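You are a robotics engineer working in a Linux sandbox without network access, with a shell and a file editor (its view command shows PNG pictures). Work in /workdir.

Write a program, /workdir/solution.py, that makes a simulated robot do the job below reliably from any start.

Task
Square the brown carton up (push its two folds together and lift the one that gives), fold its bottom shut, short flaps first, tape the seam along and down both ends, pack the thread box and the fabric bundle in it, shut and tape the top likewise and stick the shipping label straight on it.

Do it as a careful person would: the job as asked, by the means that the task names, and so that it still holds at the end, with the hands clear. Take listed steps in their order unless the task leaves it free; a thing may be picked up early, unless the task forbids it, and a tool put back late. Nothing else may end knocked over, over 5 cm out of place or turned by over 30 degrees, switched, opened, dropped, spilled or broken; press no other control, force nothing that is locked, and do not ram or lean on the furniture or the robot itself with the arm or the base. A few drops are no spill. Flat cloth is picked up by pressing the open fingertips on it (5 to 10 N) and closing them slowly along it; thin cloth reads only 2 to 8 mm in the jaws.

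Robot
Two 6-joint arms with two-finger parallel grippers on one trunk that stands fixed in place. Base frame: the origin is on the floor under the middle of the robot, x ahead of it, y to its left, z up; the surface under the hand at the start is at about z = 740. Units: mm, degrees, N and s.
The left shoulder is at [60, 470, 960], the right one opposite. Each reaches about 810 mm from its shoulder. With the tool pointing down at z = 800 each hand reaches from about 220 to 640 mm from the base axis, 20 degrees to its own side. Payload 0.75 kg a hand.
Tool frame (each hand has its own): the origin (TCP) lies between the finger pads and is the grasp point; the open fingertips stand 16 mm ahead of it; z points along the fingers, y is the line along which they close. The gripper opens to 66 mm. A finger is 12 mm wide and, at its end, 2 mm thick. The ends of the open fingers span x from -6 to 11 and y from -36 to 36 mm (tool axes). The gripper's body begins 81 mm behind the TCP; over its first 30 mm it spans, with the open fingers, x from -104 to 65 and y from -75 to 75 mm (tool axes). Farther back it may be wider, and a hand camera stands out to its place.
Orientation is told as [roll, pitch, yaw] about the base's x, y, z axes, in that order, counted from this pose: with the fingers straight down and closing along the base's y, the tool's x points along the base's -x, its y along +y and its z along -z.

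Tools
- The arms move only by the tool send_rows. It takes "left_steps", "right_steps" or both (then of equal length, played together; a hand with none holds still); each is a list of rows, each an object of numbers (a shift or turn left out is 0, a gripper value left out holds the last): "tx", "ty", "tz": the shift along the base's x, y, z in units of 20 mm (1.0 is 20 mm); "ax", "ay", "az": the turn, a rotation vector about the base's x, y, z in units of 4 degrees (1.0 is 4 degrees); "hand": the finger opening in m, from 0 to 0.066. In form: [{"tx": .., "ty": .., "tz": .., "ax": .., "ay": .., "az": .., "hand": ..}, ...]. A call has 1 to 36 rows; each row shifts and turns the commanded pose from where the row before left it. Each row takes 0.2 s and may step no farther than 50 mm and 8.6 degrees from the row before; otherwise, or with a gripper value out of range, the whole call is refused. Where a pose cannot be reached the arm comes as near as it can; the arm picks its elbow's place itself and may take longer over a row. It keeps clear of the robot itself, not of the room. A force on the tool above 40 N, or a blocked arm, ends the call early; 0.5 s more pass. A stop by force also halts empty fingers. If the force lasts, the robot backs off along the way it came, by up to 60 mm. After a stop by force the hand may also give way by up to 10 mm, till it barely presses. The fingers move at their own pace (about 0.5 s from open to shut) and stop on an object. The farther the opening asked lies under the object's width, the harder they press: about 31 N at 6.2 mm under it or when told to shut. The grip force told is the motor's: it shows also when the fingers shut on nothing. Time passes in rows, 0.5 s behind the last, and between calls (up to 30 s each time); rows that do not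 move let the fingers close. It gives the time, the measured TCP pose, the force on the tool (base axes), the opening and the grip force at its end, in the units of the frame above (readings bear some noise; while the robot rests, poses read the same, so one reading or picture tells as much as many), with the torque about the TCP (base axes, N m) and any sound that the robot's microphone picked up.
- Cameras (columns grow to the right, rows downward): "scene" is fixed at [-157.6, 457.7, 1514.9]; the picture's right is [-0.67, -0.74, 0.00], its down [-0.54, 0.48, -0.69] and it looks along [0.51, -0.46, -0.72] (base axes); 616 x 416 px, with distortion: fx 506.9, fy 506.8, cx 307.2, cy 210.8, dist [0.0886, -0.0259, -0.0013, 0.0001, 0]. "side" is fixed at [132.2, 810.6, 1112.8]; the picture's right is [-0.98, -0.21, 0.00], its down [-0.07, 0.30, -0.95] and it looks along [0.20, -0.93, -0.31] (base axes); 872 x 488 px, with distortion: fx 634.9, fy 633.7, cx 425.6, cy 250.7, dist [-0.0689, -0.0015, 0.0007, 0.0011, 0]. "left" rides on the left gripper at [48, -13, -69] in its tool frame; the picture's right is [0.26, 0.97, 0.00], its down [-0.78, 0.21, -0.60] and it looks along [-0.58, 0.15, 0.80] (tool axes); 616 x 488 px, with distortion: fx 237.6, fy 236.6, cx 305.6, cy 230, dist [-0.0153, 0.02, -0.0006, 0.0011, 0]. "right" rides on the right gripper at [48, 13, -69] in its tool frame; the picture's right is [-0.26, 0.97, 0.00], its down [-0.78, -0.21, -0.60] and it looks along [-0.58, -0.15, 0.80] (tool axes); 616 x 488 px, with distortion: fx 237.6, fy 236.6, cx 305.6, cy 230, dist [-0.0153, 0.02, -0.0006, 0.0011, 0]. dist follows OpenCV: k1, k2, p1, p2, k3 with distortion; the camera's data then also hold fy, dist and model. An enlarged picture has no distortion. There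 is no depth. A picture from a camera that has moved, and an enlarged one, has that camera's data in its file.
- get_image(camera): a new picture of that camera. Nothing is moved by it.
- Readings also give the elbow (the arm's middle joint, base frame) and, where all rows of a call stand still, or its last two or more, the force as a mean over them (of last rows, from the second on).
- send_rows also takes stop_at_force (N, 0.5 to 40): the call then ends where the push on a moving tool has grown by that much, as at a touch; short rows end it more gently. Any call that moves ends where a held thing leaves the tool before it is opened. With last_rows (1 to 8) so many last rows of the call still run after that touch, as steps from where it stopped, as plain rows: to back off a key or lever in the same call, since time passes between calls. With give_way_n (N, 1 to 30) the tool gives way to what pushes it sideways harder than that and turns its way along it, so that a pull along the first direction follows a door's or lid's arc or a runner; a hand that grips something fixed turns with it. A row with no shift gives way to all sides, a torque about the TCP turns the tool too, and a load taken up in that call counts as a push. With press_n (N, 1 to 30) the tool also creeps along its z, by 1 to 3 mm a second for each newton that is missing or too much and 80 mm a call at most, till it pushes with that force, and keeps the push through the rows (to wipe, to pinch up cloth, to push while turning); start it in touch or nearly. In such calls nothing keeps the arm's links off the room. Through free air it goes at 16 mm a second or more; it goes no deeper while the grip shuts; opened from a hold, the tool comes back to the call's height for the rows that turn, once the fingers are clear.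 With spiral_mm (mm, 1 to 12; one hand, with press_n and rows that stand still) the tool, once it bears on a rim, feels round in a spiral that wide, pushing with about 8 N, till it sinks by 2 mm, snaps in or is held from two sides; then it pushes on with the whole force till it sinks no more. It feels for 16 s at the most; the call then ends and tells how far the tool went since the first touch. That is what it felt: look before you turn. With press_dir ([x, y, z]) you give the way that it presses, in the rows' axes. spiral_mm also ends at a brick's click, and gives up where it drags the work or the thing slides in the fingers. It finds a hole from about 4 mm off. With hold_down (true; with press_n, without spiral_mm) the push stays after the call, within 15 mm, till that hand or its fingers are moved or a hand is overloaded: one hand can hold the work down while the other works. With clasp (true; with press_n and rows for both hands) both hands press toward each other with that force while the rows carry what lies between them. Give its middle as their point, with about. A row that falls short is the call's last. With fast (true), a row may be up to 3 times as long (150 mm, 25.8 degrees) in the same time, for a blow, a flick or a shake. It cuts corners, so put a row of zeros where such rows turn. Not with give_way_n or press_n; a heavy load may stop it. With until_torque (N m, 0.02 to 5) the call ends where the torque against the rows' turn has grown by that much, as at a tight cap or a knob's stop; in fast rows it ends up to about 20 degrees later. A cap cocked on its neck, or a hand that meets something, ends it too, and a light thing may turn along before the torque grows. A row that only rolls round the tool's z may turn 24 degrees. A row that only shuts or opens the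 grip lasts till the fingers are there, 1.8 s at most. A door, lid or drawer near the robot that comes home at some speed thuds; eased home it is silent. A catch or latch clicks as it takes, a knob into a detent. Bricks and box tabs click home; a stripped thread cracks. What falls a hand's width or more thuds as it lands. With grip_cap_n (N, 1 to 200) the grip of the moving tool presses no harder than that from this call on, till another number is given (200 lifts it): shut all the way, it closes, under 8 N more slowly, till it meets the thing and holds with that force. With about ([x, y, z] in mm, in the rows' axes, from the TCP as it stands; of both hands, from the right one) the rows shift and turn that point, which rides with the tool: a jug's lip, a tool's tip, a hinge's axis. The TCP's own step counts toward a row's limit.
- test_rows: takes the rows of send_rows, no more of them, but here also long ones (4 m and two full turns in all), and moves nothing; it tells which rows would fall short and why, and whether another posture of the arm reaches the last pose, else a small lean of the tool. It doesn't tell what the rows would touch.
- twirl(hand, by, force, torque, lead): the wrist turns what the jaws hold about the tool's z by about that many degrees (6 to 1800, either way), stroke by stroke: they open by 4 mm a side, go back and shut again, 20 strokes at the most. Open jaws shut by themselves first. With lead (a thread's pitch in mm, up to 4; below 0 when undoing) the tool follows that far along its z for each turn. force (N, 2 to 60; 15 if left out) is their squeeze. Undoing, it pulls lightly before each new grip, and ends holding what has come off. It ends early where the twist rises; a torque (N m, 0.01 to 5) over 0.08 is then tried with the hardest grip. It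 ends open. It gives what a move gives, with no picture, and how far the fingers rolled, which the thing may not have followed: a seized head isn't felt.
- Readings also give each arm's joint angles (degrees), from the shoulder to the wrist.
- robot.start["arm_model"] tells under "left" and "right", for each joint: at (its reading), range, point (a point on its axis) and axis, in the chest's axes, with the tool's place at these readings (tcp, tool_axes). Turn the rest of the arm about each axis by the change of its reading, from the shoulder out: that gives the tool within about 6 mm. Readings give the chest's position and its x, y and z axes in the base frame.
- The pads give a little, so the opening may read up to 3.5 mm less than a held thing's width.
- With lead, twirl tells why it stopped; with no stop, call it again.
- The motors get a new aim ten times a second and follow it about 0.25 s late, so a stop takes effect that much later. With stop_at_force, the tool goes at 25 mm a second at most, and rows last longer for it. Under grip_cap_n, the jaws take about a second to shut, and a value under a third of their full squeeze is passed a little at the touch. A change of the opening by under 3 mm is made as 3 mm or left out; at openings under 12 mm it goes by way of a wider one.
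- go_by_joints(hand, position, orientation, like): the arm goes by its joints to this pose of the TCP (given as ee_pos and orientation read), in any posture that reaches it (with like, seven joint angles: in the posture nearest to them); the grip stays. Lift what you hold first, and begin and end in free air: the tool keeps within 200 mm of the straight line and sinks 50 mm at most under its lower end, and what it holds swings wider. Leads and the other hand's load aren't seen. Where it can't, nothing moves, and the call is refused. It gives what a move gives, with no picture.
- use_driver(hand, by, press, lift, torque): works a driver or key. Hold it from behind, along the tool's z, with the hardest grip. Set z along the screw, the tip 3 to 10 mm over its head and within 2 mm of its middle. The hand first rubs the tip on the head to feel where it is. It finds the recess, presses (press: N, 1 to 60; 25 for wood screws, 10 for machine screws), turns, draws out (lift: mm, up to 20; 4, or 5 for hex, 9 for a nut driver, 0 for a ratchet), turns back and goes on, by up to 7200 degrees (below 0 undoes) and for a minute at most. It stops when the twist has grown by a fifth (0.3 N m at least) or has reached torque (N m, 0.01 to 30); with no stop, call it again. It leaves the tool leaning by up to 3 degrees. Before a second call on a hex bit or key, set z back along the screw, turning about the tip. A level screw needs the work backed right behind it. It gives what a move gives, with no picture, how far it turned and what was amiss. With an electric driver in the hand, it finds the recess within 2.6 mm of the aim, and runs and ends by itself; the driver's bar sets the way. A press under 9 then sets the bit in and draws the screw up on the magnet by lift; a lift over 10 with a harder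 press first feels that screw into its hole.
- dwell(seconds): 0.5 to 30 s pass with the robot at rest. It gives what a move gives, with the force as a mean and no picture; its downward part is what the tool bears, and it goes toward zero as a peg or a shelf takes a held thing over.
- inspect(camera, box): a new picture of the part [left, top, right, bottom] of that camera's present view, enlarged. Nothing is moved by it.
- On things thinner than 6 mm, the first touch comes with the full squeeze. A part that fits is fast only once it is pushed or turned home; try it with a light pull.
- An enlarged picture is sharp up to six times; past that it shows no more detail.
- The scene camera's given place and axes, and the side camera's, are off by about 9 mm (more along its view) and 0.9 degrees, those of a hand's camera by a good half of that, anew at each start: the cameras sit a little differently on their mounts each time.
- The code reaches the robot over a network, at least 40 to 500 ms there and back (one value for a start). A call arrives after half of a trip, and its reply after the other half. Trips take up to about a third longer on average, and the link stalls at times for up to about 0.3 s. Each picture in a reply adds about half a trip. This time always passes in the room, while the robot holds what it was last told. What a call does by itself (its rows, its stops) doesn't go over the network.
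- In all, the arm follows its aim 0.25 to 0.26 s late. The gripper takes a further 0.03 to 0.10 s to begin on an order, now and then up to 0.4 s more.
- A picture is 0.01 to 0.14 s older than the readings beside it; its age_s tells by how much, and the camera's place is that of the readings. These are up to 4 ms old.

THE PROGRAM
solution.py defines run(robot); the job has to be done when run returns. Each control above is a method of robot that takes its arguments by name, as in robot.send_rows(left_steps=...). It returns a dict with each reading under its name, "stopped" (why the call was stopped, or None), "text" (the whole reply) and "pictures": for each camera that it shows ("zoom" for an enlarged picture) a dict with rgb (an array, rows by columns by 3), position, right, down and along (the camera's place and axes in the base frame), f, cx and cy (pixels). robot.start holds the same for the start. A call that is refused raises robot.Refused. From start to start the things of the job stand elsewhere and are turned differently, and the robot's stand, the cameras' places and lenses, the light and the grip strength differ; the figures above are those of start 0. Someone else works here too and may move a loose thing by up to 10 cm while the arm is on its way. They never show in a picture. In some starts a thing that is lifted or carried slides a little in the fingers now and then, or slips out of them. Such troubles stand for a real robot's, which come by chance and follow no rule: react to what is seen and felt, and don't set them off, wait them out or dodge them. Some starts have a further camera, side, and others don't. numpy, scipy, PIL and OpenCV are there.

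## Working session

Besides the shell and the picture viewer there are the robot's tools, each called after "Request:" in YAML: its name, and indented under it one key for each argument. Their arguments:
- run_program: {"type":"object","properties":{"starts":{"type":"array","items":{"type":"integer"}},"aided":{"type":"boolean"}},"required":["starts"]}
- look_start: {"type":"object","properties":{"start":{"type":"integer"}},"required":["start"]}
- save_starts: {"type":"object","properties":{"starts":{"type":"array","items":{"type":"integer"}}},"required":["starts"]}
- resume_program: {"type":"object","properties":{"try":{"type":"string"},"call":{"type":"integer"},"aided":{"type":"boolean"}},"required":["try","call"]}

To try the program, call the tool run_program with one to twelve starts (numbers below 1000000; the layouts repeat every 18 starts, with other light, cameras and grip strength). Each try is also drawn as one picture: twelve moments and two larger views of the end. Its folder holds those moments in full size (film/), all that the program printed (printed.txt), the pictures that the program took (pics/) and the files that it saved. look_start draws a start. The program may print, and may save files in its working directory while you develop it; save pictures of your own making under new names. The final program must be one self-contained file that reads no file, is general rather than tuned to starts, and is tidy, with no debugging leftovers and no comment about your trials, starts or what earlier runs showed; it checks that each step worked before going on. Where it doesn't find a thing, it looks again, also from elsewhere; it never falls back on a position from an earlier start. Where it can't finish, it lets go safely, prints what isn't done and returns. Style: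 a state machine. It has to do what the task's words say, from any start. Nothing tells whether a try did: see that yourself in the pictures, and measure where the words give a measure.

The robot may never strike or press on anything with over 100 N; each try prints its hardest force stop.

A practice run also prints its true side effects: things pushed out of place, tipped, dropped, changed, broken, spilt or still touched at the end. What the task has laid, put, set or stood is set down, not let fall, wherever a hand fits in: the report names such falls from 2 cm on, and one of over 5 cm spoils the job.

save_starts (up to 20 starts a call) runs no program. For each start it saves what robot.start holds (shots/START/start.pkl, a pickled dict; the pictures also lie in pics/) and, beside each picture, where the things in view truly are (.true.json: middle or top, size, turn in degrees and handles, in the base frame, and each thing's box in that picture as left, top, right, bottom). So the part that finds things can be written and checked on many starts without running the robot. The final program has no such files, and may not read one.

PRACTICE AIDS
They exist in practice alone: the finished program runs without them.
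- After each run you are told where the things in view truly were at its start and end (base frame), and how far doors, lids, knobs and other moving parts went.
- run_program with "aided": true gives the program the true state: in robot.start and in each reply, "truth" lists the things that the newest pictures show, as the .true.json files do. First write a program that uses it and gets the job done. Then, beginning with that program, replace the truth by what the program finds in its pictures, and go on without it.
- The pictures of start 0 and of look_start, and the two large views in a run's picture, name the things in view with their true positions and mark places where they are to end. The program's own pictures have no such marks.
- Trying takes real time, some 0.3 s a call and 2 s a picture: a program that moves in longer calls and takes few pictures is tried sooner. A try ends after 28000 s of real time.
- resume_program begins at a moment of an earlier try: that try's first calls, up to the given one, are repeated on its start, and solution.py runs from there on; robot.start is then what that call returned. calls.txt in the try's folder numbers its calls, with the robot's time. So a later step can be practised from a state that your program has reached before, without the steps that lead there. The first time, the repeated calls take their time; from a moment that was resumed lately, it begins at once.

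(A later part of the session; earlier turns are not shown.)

Request:
run_program:
  starts: [9,32,16,5]
  aided: true

```text
start 9: the program ran to its end; ended at 292 s after 187 calls; force stops 0; side effects: mo carton left bottom is still touched; mo carton back bottom is still touched; mo gun is still touched; picture: runs/078_start9/film.png
truly, at the start (base frame, mm): brown carton middle [390.0, 3.0, 742.0], turned -111.0 degrees; thread box middle [341.0, 289.0, 762.0], turned -83.0 degrees; brown carton inside top [348.0, 19.0, 818.0], turned -111.0 degrees; fabric bundle middle [465.0, -490.0, 759.0], turned 2.0 degrees; shipping label middle [485.0, 275.0, 815.0], turned -90.0 degrees; brown carton back wall middle [337.0, -137.0, 751.0], turned to 178.0 degrees (shut 90.0, open 0.0); brown carton back bottom flap middle [254.0, -106.0, 751.0], turned to 0.0 degrees (shut 90.0, open 0.0); brown carton back top flap middle [420.0, -169.0, 751.0], turned to 0.0 degrees (shut 90.0, open 0.0); brown carton right bottom flap middle [247.0, -135.0, 744.0], turned to -0.0 degrees (shut 90.0, open 0.0); brown carton left bottom flap middle [321.0, 61.0, 748.0], turned to 0.0 degrees (shut 90.0, open 0.0); brown carton front bottom flap middle [307.0, 34.0, 742.0], turned to 0.0 degrees (shut 90.0, open 0.0); brown carton left wall middle [401.0, 31.0, 748.0], turned to 2.0 degrees (shut 90.0, open 0.0); brown carton front top flap middle [473.0, -29.0, 742.0], turned to 0.0 degrees (shut 90.0, open 0.0); brown carton left top flap middle [480.0, 1.0, 748.0], turned to 0.0 degrees (shut 90.0, open 0.0); red tape gun middle [374.0, -366.0, 769.0], turned 10.0 degrees; label feeder middle [511.0, 275.0, 777.0], turned -90.0 degrees
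truly, at the end (base frame, mm): brown carton middle [353.0, -119.0, 866.0], turned -19.0 degrees; thread box middle [341.0, 289.0, 762.0], turned -83.0 degrees; brown carton inside top [377.0, -47.0, 911.0], turned -19.0 degrees; fabric bundle middle [465.0, -490.0, 759.0], turned 2.0 degrees; shipping label middle [485.0, 275.0, 815.0], turned -90.0 degrees; brown carton left bottom flap middle [315.0, -27.0, 912.0], turned to 91.5 degrees (shut 90.0, open 0.0); brown carton back bottom flap middle [396.0, -12.0, 917.0], turned to 90.3 degrees (shut 90.0, open 0.0); red tape gun middle [510.0, -83.0, 1015.0], turned -15.0 degrees; brown carton left wall middle [279.0, -13.0, 866.0], turned to 87.4 degrees (shut 90.0, open 0.0); brown carton back wall middle [408.0, 24.0, 866.0], turned to 92.6 degrees (shut 90.0, open 0.0); brown carton right bottom flap middle [446.0, -68.0, 913.0], turned to 90.0 degrees (shut 90.0, open 0.0); brown carton front bottom flap middle [345.0, -141.0, 947.0], turned to -37.2 degrees (shut 90.0, open 0.0); brown carton left top flap middle [279.0, -13.0, 781.0], turned to 0.0 degrees (shut 90.0, open 0.0); brown carton right wall middle [482.0, -82.0, 866.0], turned to 87.4 degrees (shut 90.0, open 0.0); brown carton back top flap middle [408.0, 23.0, 778.0], turned to 1.7 degrees (shut 90.0, open 0.0); brown carton front top flap middle [354.0, -116.0, 778.0], turned to 5.4 degrees (shut 90.0, open 0.0)
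truly, parts that move: brown carton back wall turns from 90 (shut) to 0 (open) degrees: 178 at the start, 45 to 178 on the way, 92.6 at the end; brown carton back bottom flap turns from 90 (shut) to 0 (open) degrees: 0 at the start, -45.6 to 90.4 on the way, 90.3 at the end; brown carton back top flap turns from 90 (shut) to 0 (open) degrees: 0 at the start, -0.4 to 2.2 on the way, 1.7 at the end; brown carton right bottom flap turns from 90 (shut) to 0 (open) degrees: -0 at the start, -16.3 to 140 on the way, 90 at the end; brown carton left bottom flap turns from 90 (shut) to 0 (open) degrees: 0 at the start, -15.8 to 123.4 on the way, 91.5 at the end; brown carton front bottom flap turns from 90 (shut) to 0 (open) degrees: 0 at the start, -70.7 to 0.4 on the way, -37.2 at the end; brown carton left wall turns from 90 (shut) to 0 (open) degrees: 2 at the start, 2 to 135 on the way, 87.4 at the end; brown carton front top flap turns from 90 (shut) to 0 (open) degrees: 0 at the start, 0 to 18.6 on the way, 5.4 at the end

start 32: the program ran to its end; ended at 327 s after 232 calls; force stops 0; side effects: mo carton back bottom is still touched; mo gun is still touched; picture: runs/078_start32/film.png
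truly, at the start (base frame, mm): brown carton middle [379.0, 52.0, 742.0], turned -75.0 degrees; thread box middle [523.0, 310.0, 762.0], turned -128.0 degrees; brown carton inside top [335.0, 40.0, 818.0], turned -75.0 degrees; fabric bundle middle [493.0, -507.0, 759.0], turned 6.0 degrees; shipping label middle [662.0, 246.0, 815.0], turned -72.0 degrees; brown carton back bottom flap middle [331.0, -116.0, 751.0], turned to 0.0 degrees (shut 90.0, open 0.0); brown carton back wall middle [417.0, -93.0, 751.0], turned to 178.0 degrees (shut 90.0, open 0.0); brown carton front bottom flap middle [293.0, 29.0, 742.0], turned to 0.0 degrees (shut 90.0, open 0.0); brown carton left bottom flap middle [289.0, 59.0, 748.0], turned to 0.0 degrees (shut 90.0, open 0.0); brown carton back top flap middle [503.0, -71.0, 751.0], turned to 0.0 degrees (shut 90.0, open 0.0); brown carton left wall middle [371.0, 81.0, 748.0], turned to 2.0 degrees (shut 90.0, open 0.0); brown carton front top flap middle [464.0, 74.0, 742.0], turned to 0.0 degrees (shut 90.0, open 0.0); brown carton left top flap middle [453.0, 102.0, 748.0], turned to 0.0 degrees (shut 90.0, open 0.0); red tape gun middle [470.0, -341.0, 769.0], turned 11.0 degrees
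truly, at the end (base frame, mm): brown carton middle [371.0, -126.0, 866.0], turned -22.0 degrees; thread box middle [523.0, 310.0, 762.0], turned -128.0 degrees; brown carton inside top [400.0, -55.0, 911.0], turned -22.0 degrees; fabric bundle middle [493.0, -507.0, 759.0], turned 6.0 degrees; shipping label middle [662.0, 246.0, 815.0], turned -72.0 degrees; brown carton left bottom flap middle [336.0, -29.0, 913.0], turned to 90.5 degrees (shut 90.0, open 0.0); brown carton left wall middle [301.0, -14.0, 866.0], turned to 90.1 degrees (shut 90.0, open 0.0); brown carton back bottom flap middle [414.0, -19.0, 917.0], turned to 90.4 degrees (shut 90.0, open 0.0); brown carton front bottom flap middle [385.0, -91.0, 917.0], turned to 90.3 degrees (shut 90.0, open 0.0); red tape gun middle [418.0, -58.0, 1079.0], turned -22.0 degrees; brown carton back wall middle [429.0, 16.0, 866.0], turned to 89.9 degrees (shut 90.0, open 0.0); brown carton right bottom flap middle [463.0, -82.0, 913.0], turned to 90.5 degrees (shut 90.0, open 0.0); brown carton left top flap middle [301.0, -14.0, 781.0], turned to 0.1 degrees (shut 90.0, open 0.0); brown carton back top flap middle [429.0, 16.0, 778.0], turned to -0.0 degrees (shut 90.0, open 0.0); brown carton right wall middle [499.0, -96.0, 866.0], turned to 90.1 degrees (shut 90.0, open 0.0); brown carton right top flap middle [499.0, -96.0, 781.0], turned to -0.0 degrees (shut 90.0, open 0.0)
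truly, parts that move: brown carton back bottom flap turns from 90 (shut) to 0 (open) degrees: 0 at the start, -51 to 90.4 on the way, 90.4 at the end; brown carton back wall turns from 90 (shut) to 0 (open) degrees: 178 at the start, 45 to 178 on the way, 89.9 at the end; brown carton front bottom flap turns from 90 (shut) to 0 (open) degrees: 0 at the start, -71.4 to 90.3 on the way, 90.3 at the end; brown carton left bottom flap turns from 90 (shut) to 0 (open) degrees: 0 at the start, -19.7 to 131.1 on the way, 90.5 at the end; brown carton back top flap turns from 90 (shut) to 0 (open) degrees: 0 at the start, -2 to 5.8 on the way, -0 at the end; brown carton left wall turns from 90 (shut) to 0 (open) degrees: 2 at the start, 2 to 135 on the way, 90.1 at the end; brown carton front top flap turns from 90 (shut) to 0 (open) degrees: 0 at the start, -3.8 to 14.7 on the way, 2 at the end; brown carton left top flap turns from 90 (shut) to 0 (open) degrees: 0 at the start, 0 to 0.1 on the way, 0.1 at the end

start 16: the program ran to its end; ended at 287 s after 181 calls; force stops 0; side effects: mo carton back bottom is still touched; mo gun is still touched; picture: runs/078_start16/film.png
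truly, at the start (base frame, mm): brown carton middle [395.0, 10.0, 742.0], turned -90.0 degrees; thread box middle [334.0, 281.0, 762.0], turned -111.0 degrees; brown carton inside top [350.0, 10.0, 818.0], turned -90.0 degrees; fabric bundle middle [534.0, -509.0, 759.0], turned 7.0 degrees; shipping label middle [535.0, 275.0, 815.0], turned -90.0 degrees; brown carton back bottom flap middle [306.0, -140.0, 751.0], turned to 0.0 degrees (shut 90.0, open 0.0); brown carton back wall middle [395.0, -140.0, 751.0], turned to 178.0 degrees (shut 90.0, open 0.0); brown carton front bottom flap middle [306.0, 10.0, 742.0], turned to 0.0 degrees (shut 90.0, open 0.0); brown carton back top flap middle [484.0, -140.0, 751.0], turned to 0.0 degrees (shut 90.0, open 0.0); brown carton left bottom flap middle [310.0, 40.0, 748.0], turned to 0.0 degrees (shut 90.0, open 0.0); brown carton left wall middle [395.0, 40.0, 748.0], turned to 2.0 degrees (shut 90.0, open 0.0); brown carton front top flap middle [484.0, 10.0, 742.0], turned to 0.0 degrees (shut 90.0, open 0.0); brown carton left top flap middle [480.0, 40.0, 748.0], turned to 0.0 degrees (shut 90.0, open 0.0); red tape gun middle [424.0, -366.0, 769.0], turned 10.0 degrees
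truly, at the end (base frame, mm): brown carton middle [411.0, -60.0, 866.0], turned -7.0 degrees; thread box middle [334.0, 281.0, 762.0], turned -111.0 degrees; brown carton inside top [421.0, 17.0, 911.0], turned -7.0 degrees; fabric bundle middle [534.0, -509.0, 759.0], turned 7.0 degrees; shipping label middle [535.0, 275.0, 815.0], turned -90.0 degrees; brown carton left bottom flap middle [354.0, 24.0, 913.0], turned to 90.1 degrees (shut 90.0, open 0.0); brown carton left wall middle [316.0, 30.0, 866.0], turned to 88.5 degrees (shut 90.0, open 0.0); red tape gun middle [570.0, -34.0, 1032.0], turned -4.0 degrees; brown carton front bottom flap middle [411.0, -65.0, 955.0], turned to -8.3 degrees (shut 90.0, open 0.0); brown carton back bottom flap middle [429.0, 55.0, 916.0], turned to 90.3 degrees (shut 90.0, open 0.0); brown carton right bottom flap middle [491.0, 9.0, 913.0], turned to 90.0 degrees (shut 90.0, open 0.0); brown carton back wall middle [434.0, 92.0, 866.0], turned to 91.5 degrees (shut 90.0, open 0.0); brown carton left top flap middle [317.0, 29.0, 781.0], turned to 0.4 degrees (shut 90.0, open 0.0); brown carton front top flap middle [411.0, -60.0, 778.0], turned to -0.6 degrees (shut 90.0, open 0.0); brown carton right wall middle [529.0, 3.0, 866.0], turned to 88.5 degrees (shut 90.0, open 0.0); brown carton back top flap middle [433.0, 87.0, 777.0], turned to 8.0 degrees (shut 90.0, open 0.0)
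truly, parts that move: brown carton back bottom flap turns from 90 (shut) to 0 (open) degrees: 0 at the start, -52.3 to 90.3 on the way, 90.3 at the end; brown carton back wall turns from 90 (shut) to 0 (open) degrees: 178 at the start, 45 to 178 on the way, 91.5 at the end; brown carton front bottom flap turns from 90 (shut) to 0 (open) degrees: 0 at the start, -71.6 to 3.3 on the way, -8.3 at the end; brown carton back top flap turns from 90 (shut) to 0 (open) degrees: 0 at the start, 0 to 18.2 on the way, 8 at the end; brown carton left bottom flap turns from 90 (shut) to 0 (open) degrees: 0 at the start, -17.7 to 128.4 on the way, 90.1 at the end; brown carton left wall turns from 90 (shut) to 0 (open) degrees: 2 at the start, 2 to 135 on the way, 88.5 at the end; brown carton front top flap turns from 90 (shut) to 0 (open) degrees: 0 at the start, -1.3 to 2.4 on the way, -0.6 at the end; brown carton left top flap turns from 90 (shut) to 0 (open) degrees: 0 at the start, 0 to 0.5 on the way, 0.4 at the end

start 5: the program ran to its end; ended at 298 s after 185 calls; force stops 0; side effects: mo carton back is still touched; mo carton left bottom is still touched; mo gun is still touched; mo carton back bottom is still touched; picture: runs/078_start5/film.png
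truly, at the start (base frame, mm): brown carton middle [397.0, 39.0, 742.0], turned -74.0 degrees; thread box middle [403.0, 295.0, 762.0], turned -28.0 degrees; brown carton inside top [354.0, 27.0, 818.0], turned -74.0 degrees; fabric bundle middle [568.0, -511.0, 759.0], turned -1.0 degrees; shipping label middle [677.0, 245.0, 815.0], turned -60.0 degrees; brown carton back bottom flap middle [352.0, -129.0, 751.0], turned to 0.0 degrees (shut 90.0, open 0.0); brown carton right bottom flap middle [363.0, -157.0, 744.0], turned to -0.0 degrees (shut 90.0, open 0.0); brown carton back wall middle [437.0, -106.0, 751.0], turned to 178.0 degrees (shut 90.0, open 0.0); brown carton right wall middle [445.0, -135.0, 744.0], turned to 2.0 degrees (shut 90.0, open 0.0); brown carton front bottom flap middle [311.0, 15.0, 742.0], turned to 0.0 degrees (shut 90.0, open 0.0); brown carton left wall middle [389.0, 68.0, 748.0], turned to 2.0 degrees (shut 90.0, open 0.0); brown carton left bottom flap middle [307.0, 45.0, 748.0], turned to 0.0 degrees (shut 90.0, open 0.0); brown carton left top flap middle [470.0, 91.0, 748.0], turned to 0.0 degrees (shut 90.0, open 0.0); brown carton back top flap middle [523.0, -82.0, 751.0], turned to 0.0 degrees (shut 90.0, open 0.0); brown carton front top flap middle [482.0, 63.0, 742.0], turned to 0.0 degrees (shut 90.0, open 0.0); red tape gun middle [453.0, -343.0, 769.0], turned 15.0 degrees
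truly, at the end (base frame, mm): brown carton middle [315.0, -147.0, 866.0], turned -23.0 degrees; thread box middle [403.0, 295.0, 762.0], turned -28.0 degrees; brown carton inside top [345.0, -76.0, 911.0], turned -23.0 degrees; fabric bundle middle [568.0, -511.0, 759.0], turned -1.0 degrees; shipping label middle [677.0, 245.0, 815.0], turned -60.0 degrees; brown carton left bottom flap middle [284.0, -52.0, 913.0], turned to 90.6 degrees (shut 90.0, open 0.0); brown carton back bottom flap middle [373.0, -28.0, 949.0], turned to 34.5 degrees (shut 90.0, open 0.0); brown carton back wall middle [381.0, -8.0, 866.0], turned to 92.6 degrees (shut 90.0, open 0.0); red tape gun middle [481.0, -123.0, 1013.0], turned -25.0 degrees; brown carton left wall middle [250.0, -36.0, 866.0], turned to 87.4 degrees (shut 90.0, open 0.0); brown carton right bottom flap middle [412.0, -103.0, 914.0], turned to 88.4 degrees (shut 90.0, open 0.0); brown carton front bottom flap middle [307.0, -166.0, 949.0], turned to -33.1 degrees (shut 90.0, open 0.0); brown carton back top flap middle [381.0, -9.0, 778.0], turned to 1.1 degrees (shut 90.0, open 0.0); brown carton left top flap middle [250.0, -36.0, 781.0], turned to -0.0 degrees (shut 90.0, open 0.0); brown carton right wall middle [446.0, -120.0, 866.0], turned to 87.4 degrees (shut 90.0, open 0.0); brown carton front top flap middle [315.0, -146.0, 778.0], turned to 1.0 degrees (shut 90.0, open 0.0)
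truly, parts that move: brown carton back bottom flap turns from 90 (shut) to 0 (open) degrees: 0 at the start, -46.5 to 61.6 on the way, 34.5 at the end; brown carton right bottom flap turns from 90 (shut) to 0 (open) degrees: -0 at the start, -16.2 to 142.5 on the way, 88.4 at the end; brown carton back wall turns from 90 (shut) to 0 (open) degrees: 178 at the start, 45 to 178 on the way, 92.6 at the end; brown carton right wall turns from 90 (shut) to 0 (open) degrees: 2 at the start, 2 to 135 on the way, 87.4 at the end; brown carton front bottom flap turns from 90 (shut) to 0 (open) degrees: 0 at the start, -68.5 to 0.1 on the way, -33.1 at the end; brown carton left wall turns from 90 (shut) to 0 (open) degrees: 2 at the start, 2 to 135 on the way, 87.4 at the end; brown carton left bottom flap turns from 90 (shut) to 0 (open) degrees: 0 at the start, -24 to 107.9 on the way, 90.6 at the end; brown carton left top flap turns from 90 (shut) to 0 (open) degrees: 0 at the start, 0 to 0 on the way, -0 at the end
```

```bash
cd /workdir; cut -c1-140 runs/078_start9/log.txt | grep -v "^pressed\|^dragged\|== look"; for s in 32 16 5; do echo "--- $s"; grep "^==\|TROUB\|!!\|  T " runs/078_start$s/log.txt | grep -v "== look"| cut -c1-110; done
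```

```text
   T tube 390 3 yaw -21 wall 2
== place_flat # 13 t 11
   T tube 375 27 yaw 0 wall 2
== snap_open # 29 t 30
down#34 | l tip 378 147 745 lead -3 2 0 F -8 8 14 g0 | r tip 373 -241 746 lead 2 0 0 F -4 -6 18 g0
in#47 | l tip 382 121 745 lead -7 0 1 F -7 18 7 g0 | r tip 373 -248 748 lead 2 6 3 F 3 -6 0 g0
snap#48 | l tip 381 124 746 lead -6 -3 0 F 0 19 1 g0 | r tip 374 -243 766 lead 1 2 -4 F 2 -22 -5 g0
35#49 | l tip 378 121 746 lead -3 0 -1 F 4 3 -3 g0 | r tip 374 -211 843 lead 1 -3 -7 F -1 -6 -6 g0
70#50 | l tip 379 121 747 lead -4 0 -1 F 11 -3 0 g0 | r tip 371 -156 891 lead 4 -4 -7 F -9 -9 0 g0
   T tube 325 12 yaw 0 wall 13
== square_up # 59 t 70
under#65 | l tip 327 131 747 lead 0 -1 -1 F -6 6 4 g0 | r tip 325 -221 778 lead 2 0 0 F -1 0 4 g66
86#66 | l tip 326 28 746 lead 1 2 -1 F 1 1 4 g0 | r tip 326 -164 896 lead 1 -2 -2 F -8 -8 0 g66
   T  321 -84 yaw 2 wall 90
90#71 | l tip 326 28 745 lead 1 2 0 F 0 0 6 g0 | r tip 326 -157 893 lead 1 -1 1 F -7 -9 14 g66
   T  322 -84 yaw 2 wall 93
left gone#74 | l tip 325 121 911 lead 2 -1 2 F 1 0 -7 g0 | r tip 326 -156 892 lead 1 -2 1 F -4 -6 15 g66
135#76 | l tip 325 121 913 lead 2 -1 0 F 0 0 -7 g0 | r tip 325 -74 849 lead 2 1 0 F -6 -14 14 g66
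   T tube 326 -70 yaw 2 wall 88
== stand_tube # 85 t 111
before#86 | l tip 189 49 879 lead -2 0 -2 F 0 -3 4 g66 | r tip 196 -198 878 lead 0 -1 -1 F 0 1 5 g66
pinched#91 | l tip 240 53 851 lead -7 -6 -1 F -1 -2 0 g4 | r tip 243 -200 848 lead -2 6 1 F -3 -2 0 g9
stood#92 | l tip 382 122 965 lead -5 -2 -11 F 11 -1 20 g2 | r tip 383 -122 978 lead -6 2 -25 F 15 4 30 g2
== place_carton # 94 t 132
   T carton 348 1 916 yaw -88 tilt 0 far=-3 left=-0 near=-5 right=0 wall 85
above#104 | l tip 422 30 1020 lead 0 -1 0 F -5 3 0 g66 | r tip 276 -21 1019 lead 1 0 -1 F -2 -11 -4 g66
pinched#106 | l tip 430 32 956 lead 1 -2 3 F -8 6 0 g3 | r tip 262 -21 958 lead 1 -2 -3 F 4 12 0 g3
carried#107 | l tip 423 50 953 lead 0 -3 4 F 3 2 8 g3 | r tip 398 -130 962 lead -6 3 -9 F 6 0 16 g3
bent#112 | l tip 438 74 945 lead -5 -4 -6 F 1 5 12 g3 | r tip 390 -154 941 lead -10 3 -17 F 3 -5 17 g2
== fold_short_flaps # 115 t 166
   T carton 415 -29 916 yaw -24 tilt 0 far=-3 left=-19 near=-5 right=-32 wall 84
above#123 | l tip 306 69 1015 lead 0 0 -3 F 1 -1 6 g0 | r tip 536 -92 1014 lead 0 -1 0 F -15 -10 -5 g0
deep#126 | l tip 361 1 879 lead -3 0 -9 F 10 -17 1 g0 | r tip 483 -21 877 lead 3 -5 -6 F -13 -9 3 g0
== fold_long_flaps # 128 t 193
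   T carton 406 -28 916 yaw -22 tilt 0 far=81 left=-19 near=71 right=-32 wall 88
above#137 | l tip 327 105 965 lead 1 -1 -2 F -1 0 5 g66 | r tip 407 -16 957 lead 3 0 0 F 2 1 5 g66
down#139 | l tip 376 87 962 lead -2 -2 0 F -3 7 2 g3 | r tip 406 -14 894 lead 4 -1 -1 F 0 1 6 g66
B55#140 | l tip 358 38 949 lead -5 -5 -7 F -1 15 8 g3 | r tip 406 -16 889 lead 5 0 3 F -1 -3 2 g66
B75#142 | l tip 351 24 932 lead -2 1 -7 F -2 10 8 g2 | r tip 395 -166 1018 lead 3 0 1 F 1 1 5 g0
A90#144 | l tip 350 23 932 lead -1 2 -7 F 0 6 6 g2 | r tip 433 -70 907 lead 5 4 12 F 1 -1 4 g0
left out#146 | l tip 301 46 941 lead -2 0 0 F 2 -11 -7 g20 | r tip 431 -70 905 lead 7 3 15 F -3 -2 2 g0
held#149 | l tip 353 -14 915 lead 2 0 8 F -2 6 16 g66 | r tip 418 -105 988 lead 5 2 2 F 6 8 -1 g0
== take_gun # 149 t 244
   T carton 396 -52 916 yaw -16 tilt 0 far=90 left=90 near=92 right=-37 wall 89
   (layout value for red tape gun)
   T gun [374.0, -366.0, 769.0] 10.0
pregrasp#163 | l tip 352 -15 915 lead 2 0 8 F 0 1 17 g66 | r tip 329 -391 830 lead 2 0 -2 F 3 -1 5 g56
gripped#168 | l tip 352 -15 915 lead 3 0 8 F 0 0 17 g66 | r tip 329 -392 758 lead 2 1 0 F -1 -1 3 g23
up#170 | l tip 352 -15 915 lead 3 1 8 F 0 0 17 g66 | r tip 329 -390 989 lead 2 -1 0 F 3 0 -9 g22
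     gun  roller 463 -418 858 x 66 3 -75 z 75 11 65 tilt 49 tcp in gun -57 -15 -2 alpha 53 twist 4
== tape_seam # 172 t 273
ready#176 | l tip 352 -15 915 lead 3 1 8 F 0 0 17 g66 | r tip 518 -75 1061 lead 1 0 0 F -16 -11 -12 g22
     gun  roller 532 -85 870 x 26 -9 -96 z -27 -96 2 tilt 90 tcp in gun -59 -13 8 alpha 53 twist -3
TROUBLE the tape did not stick to the far end#183 | l tip 362 -9 914 lead -8 -5 8 F 1 -7 16 g66 | r tip 488 -73 1058 lead 14 -8 4 F 18 7 0 g
END tape_seam t 290
--- 32
   T tube 379 52 yaw 15 wall 2
== place_flat # 14 t 10
   T tube 430 20 yaw 0 wall 2
== snap_open # 28 t 26
   T tube 429 6 yaw 0 wall 20
== square_up # 59 t 63
   T  428 -76 yaw 0 wall 74
   T  428 -75 yaw 0 wall 76
   T tube 428 1 yaw -2 wall 29
== square_up # 87 t 102
   T  423 -80 yaw -2 wall 86
   T  422 -80 yaw -3 wall 93
   T tube 426 -67 yaw -2 wall 89
== stand_tube # 122 t 148
== place_carton # 131 t 167
   T carton 391 -2 916 yaw -88 tilt 0 far=-4 left=0 near=-7 right=0 wall 87
== fold_short_flaps # 150 t 196
   T carton 410 -40 916 yaw -25 tilt 0 far=-4 left=-23 near=-7 right=-33 wall 88
== fold_long_flaps # 164 t 223
   T carton 409 -40 916 yaw -21 tilt 0 far=76 left=-24 near=75 right=-33 wall 91
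== take_gun # 188 t 273
   T carton 408 -51 916 yaw -19 tilt 0 far=90 left=90 near=90 right=88 wall 90
   T gun [470.0, -341.0, 769.0] 11.0
== tape_seam # 212 t 301
  !! 220 ['heardrip']
  !! 221 ['heardrip']
  !! 228 ['heardsnap, rip, rip']
TROUBLE the tape did not stick along the seam#228 | l tip 356 -27 920 lead 2 -1 3 F 0 -2 21 g66 | r tip 403 -4
--- 16
   T tube 395 10 yaw 0 wall 2
== place_flat # 14 t 12
   T tube 421 22 yaw 1 wall 2
== snap_open # 29 t 29
   T tube 421 12 yaw 1 wall 22
== square_up # 57 t 67
   T  429 -79 yaw 1 wall 86
   T  426 -79 yaw 2 wall 91
   T tube 424 -71 yaw 2 wall 89
== stand_tube # 87 t 112
  !! 96 ["right hand orow 1 (row 1: the arm can't take that pose from this posture; short by 0.0 mm an"]
== place_carton # 97 t 134
   T carton 387 13 916 yaw -91 tilt 0 far=-11 left=0 near=-6 right=1 wall 92
== fold_short_flaps # 117 t 168
   T carton 416 -36 916 yaw -22 tilt 0 far=-10 left=-27 near=-6 right=-33 wall 83
== fold_long_flaps # 129 t 194
   T carton 410 -36 916 yaw -23 tilt 0 far=78 left=-26 near=74 right=-33 wall 87
== take_gun # 152 t 247
   T carton 422 16 916 yaw -7 tilt 0 far=90 left=90 near=90 right=-8 wall 88
   T gun [424.0, -366.0, 769.0] 10.0
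== tape_seam # 174 t 276
  !! 177 ['right hand orow 9 (row 9: the arm is stretched; short by 8.0 mm and 0.0 degrees)']
TROUBLE met something behind the carton#177 | l tip 358 -22 922 lead 0 0 0 F 0 1 21 g66 | r tip 545 -23 1069 l
--- 5
   T tube 397 39 yaw 16 wall 2
== place_flat # 13 t 11
   T tube 432 19 yaw 1 wall 2
== snap_open # 28 t 30
   T tube 430 8 yaw 1 wall 18
== square_up # 54 t 66
   T  429 -78 yaw 2 wall 80
   T  429 -78 yaw 2 wall 85
   T tube 433 -81 yaw 2 wall 88
== stand_tube # 80 t 108
== place_carton # 89 t 129
   T carton 376 -9 916 yaw -91 tilt 0 far=-8 left=0 near=-8 right=0 wall 91
== fold_short_flaps # 109 t 164
   T carton 402 -38 916 yaw -24 tilt 0 far=-8 left=-21 near=-8 right=-31 wall 86
== fold_long_flaps # 123 t 193
   T carton 386 -30 916 yaw -25 tilt 0 far=83 left=-21 near=62 right=-31 wall 87
  !! 137 ['stopped in row 6 (right hand): the arm was blocked; the commanded pose is now the measured']
== take_gun # 146 t 247
   T carton 356 -78 916 yaw -18 tilt 0 far=88 left=34 near=90 right=-33 wall 88
   T gun [454.0, -352.0, 769.0] 9.0
== tape_seam # 170 t 279
TROUBLE the tape did not stick to the far end#181 | l tip 337 -12 912 lead -1 -2 11 F -9 12 14 g66 | r tip 460
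```

```bash
cd /workdir; ls; wc -l src/*.py dev/*.py
```

```text
dev
pics
runs
shots
solution.py
src
start0
tl.py
  133 src/a_geometry.py
  295 src/b_arms.py
   22 src/c_things.py
    5 src/d_view.py
  148 src/f_open.py
  121 src/g_shut.py
  161 src/h_tape.py
  117 src/i_pack.py
   80 src/j_label.py
   38 src/z_run.py
   71 dev/ex.py
   74 dev/fit0.py
   35 dev/fit1.py
   16 dev/fr.py
   23 dev/gx.py
   37 dev/hand.py
   36 dev/kin.py
   18 dev/mont.py
   15 dev/obst.py
   99 dev/te.py
  138 dev/xl.py
 1682 total
```

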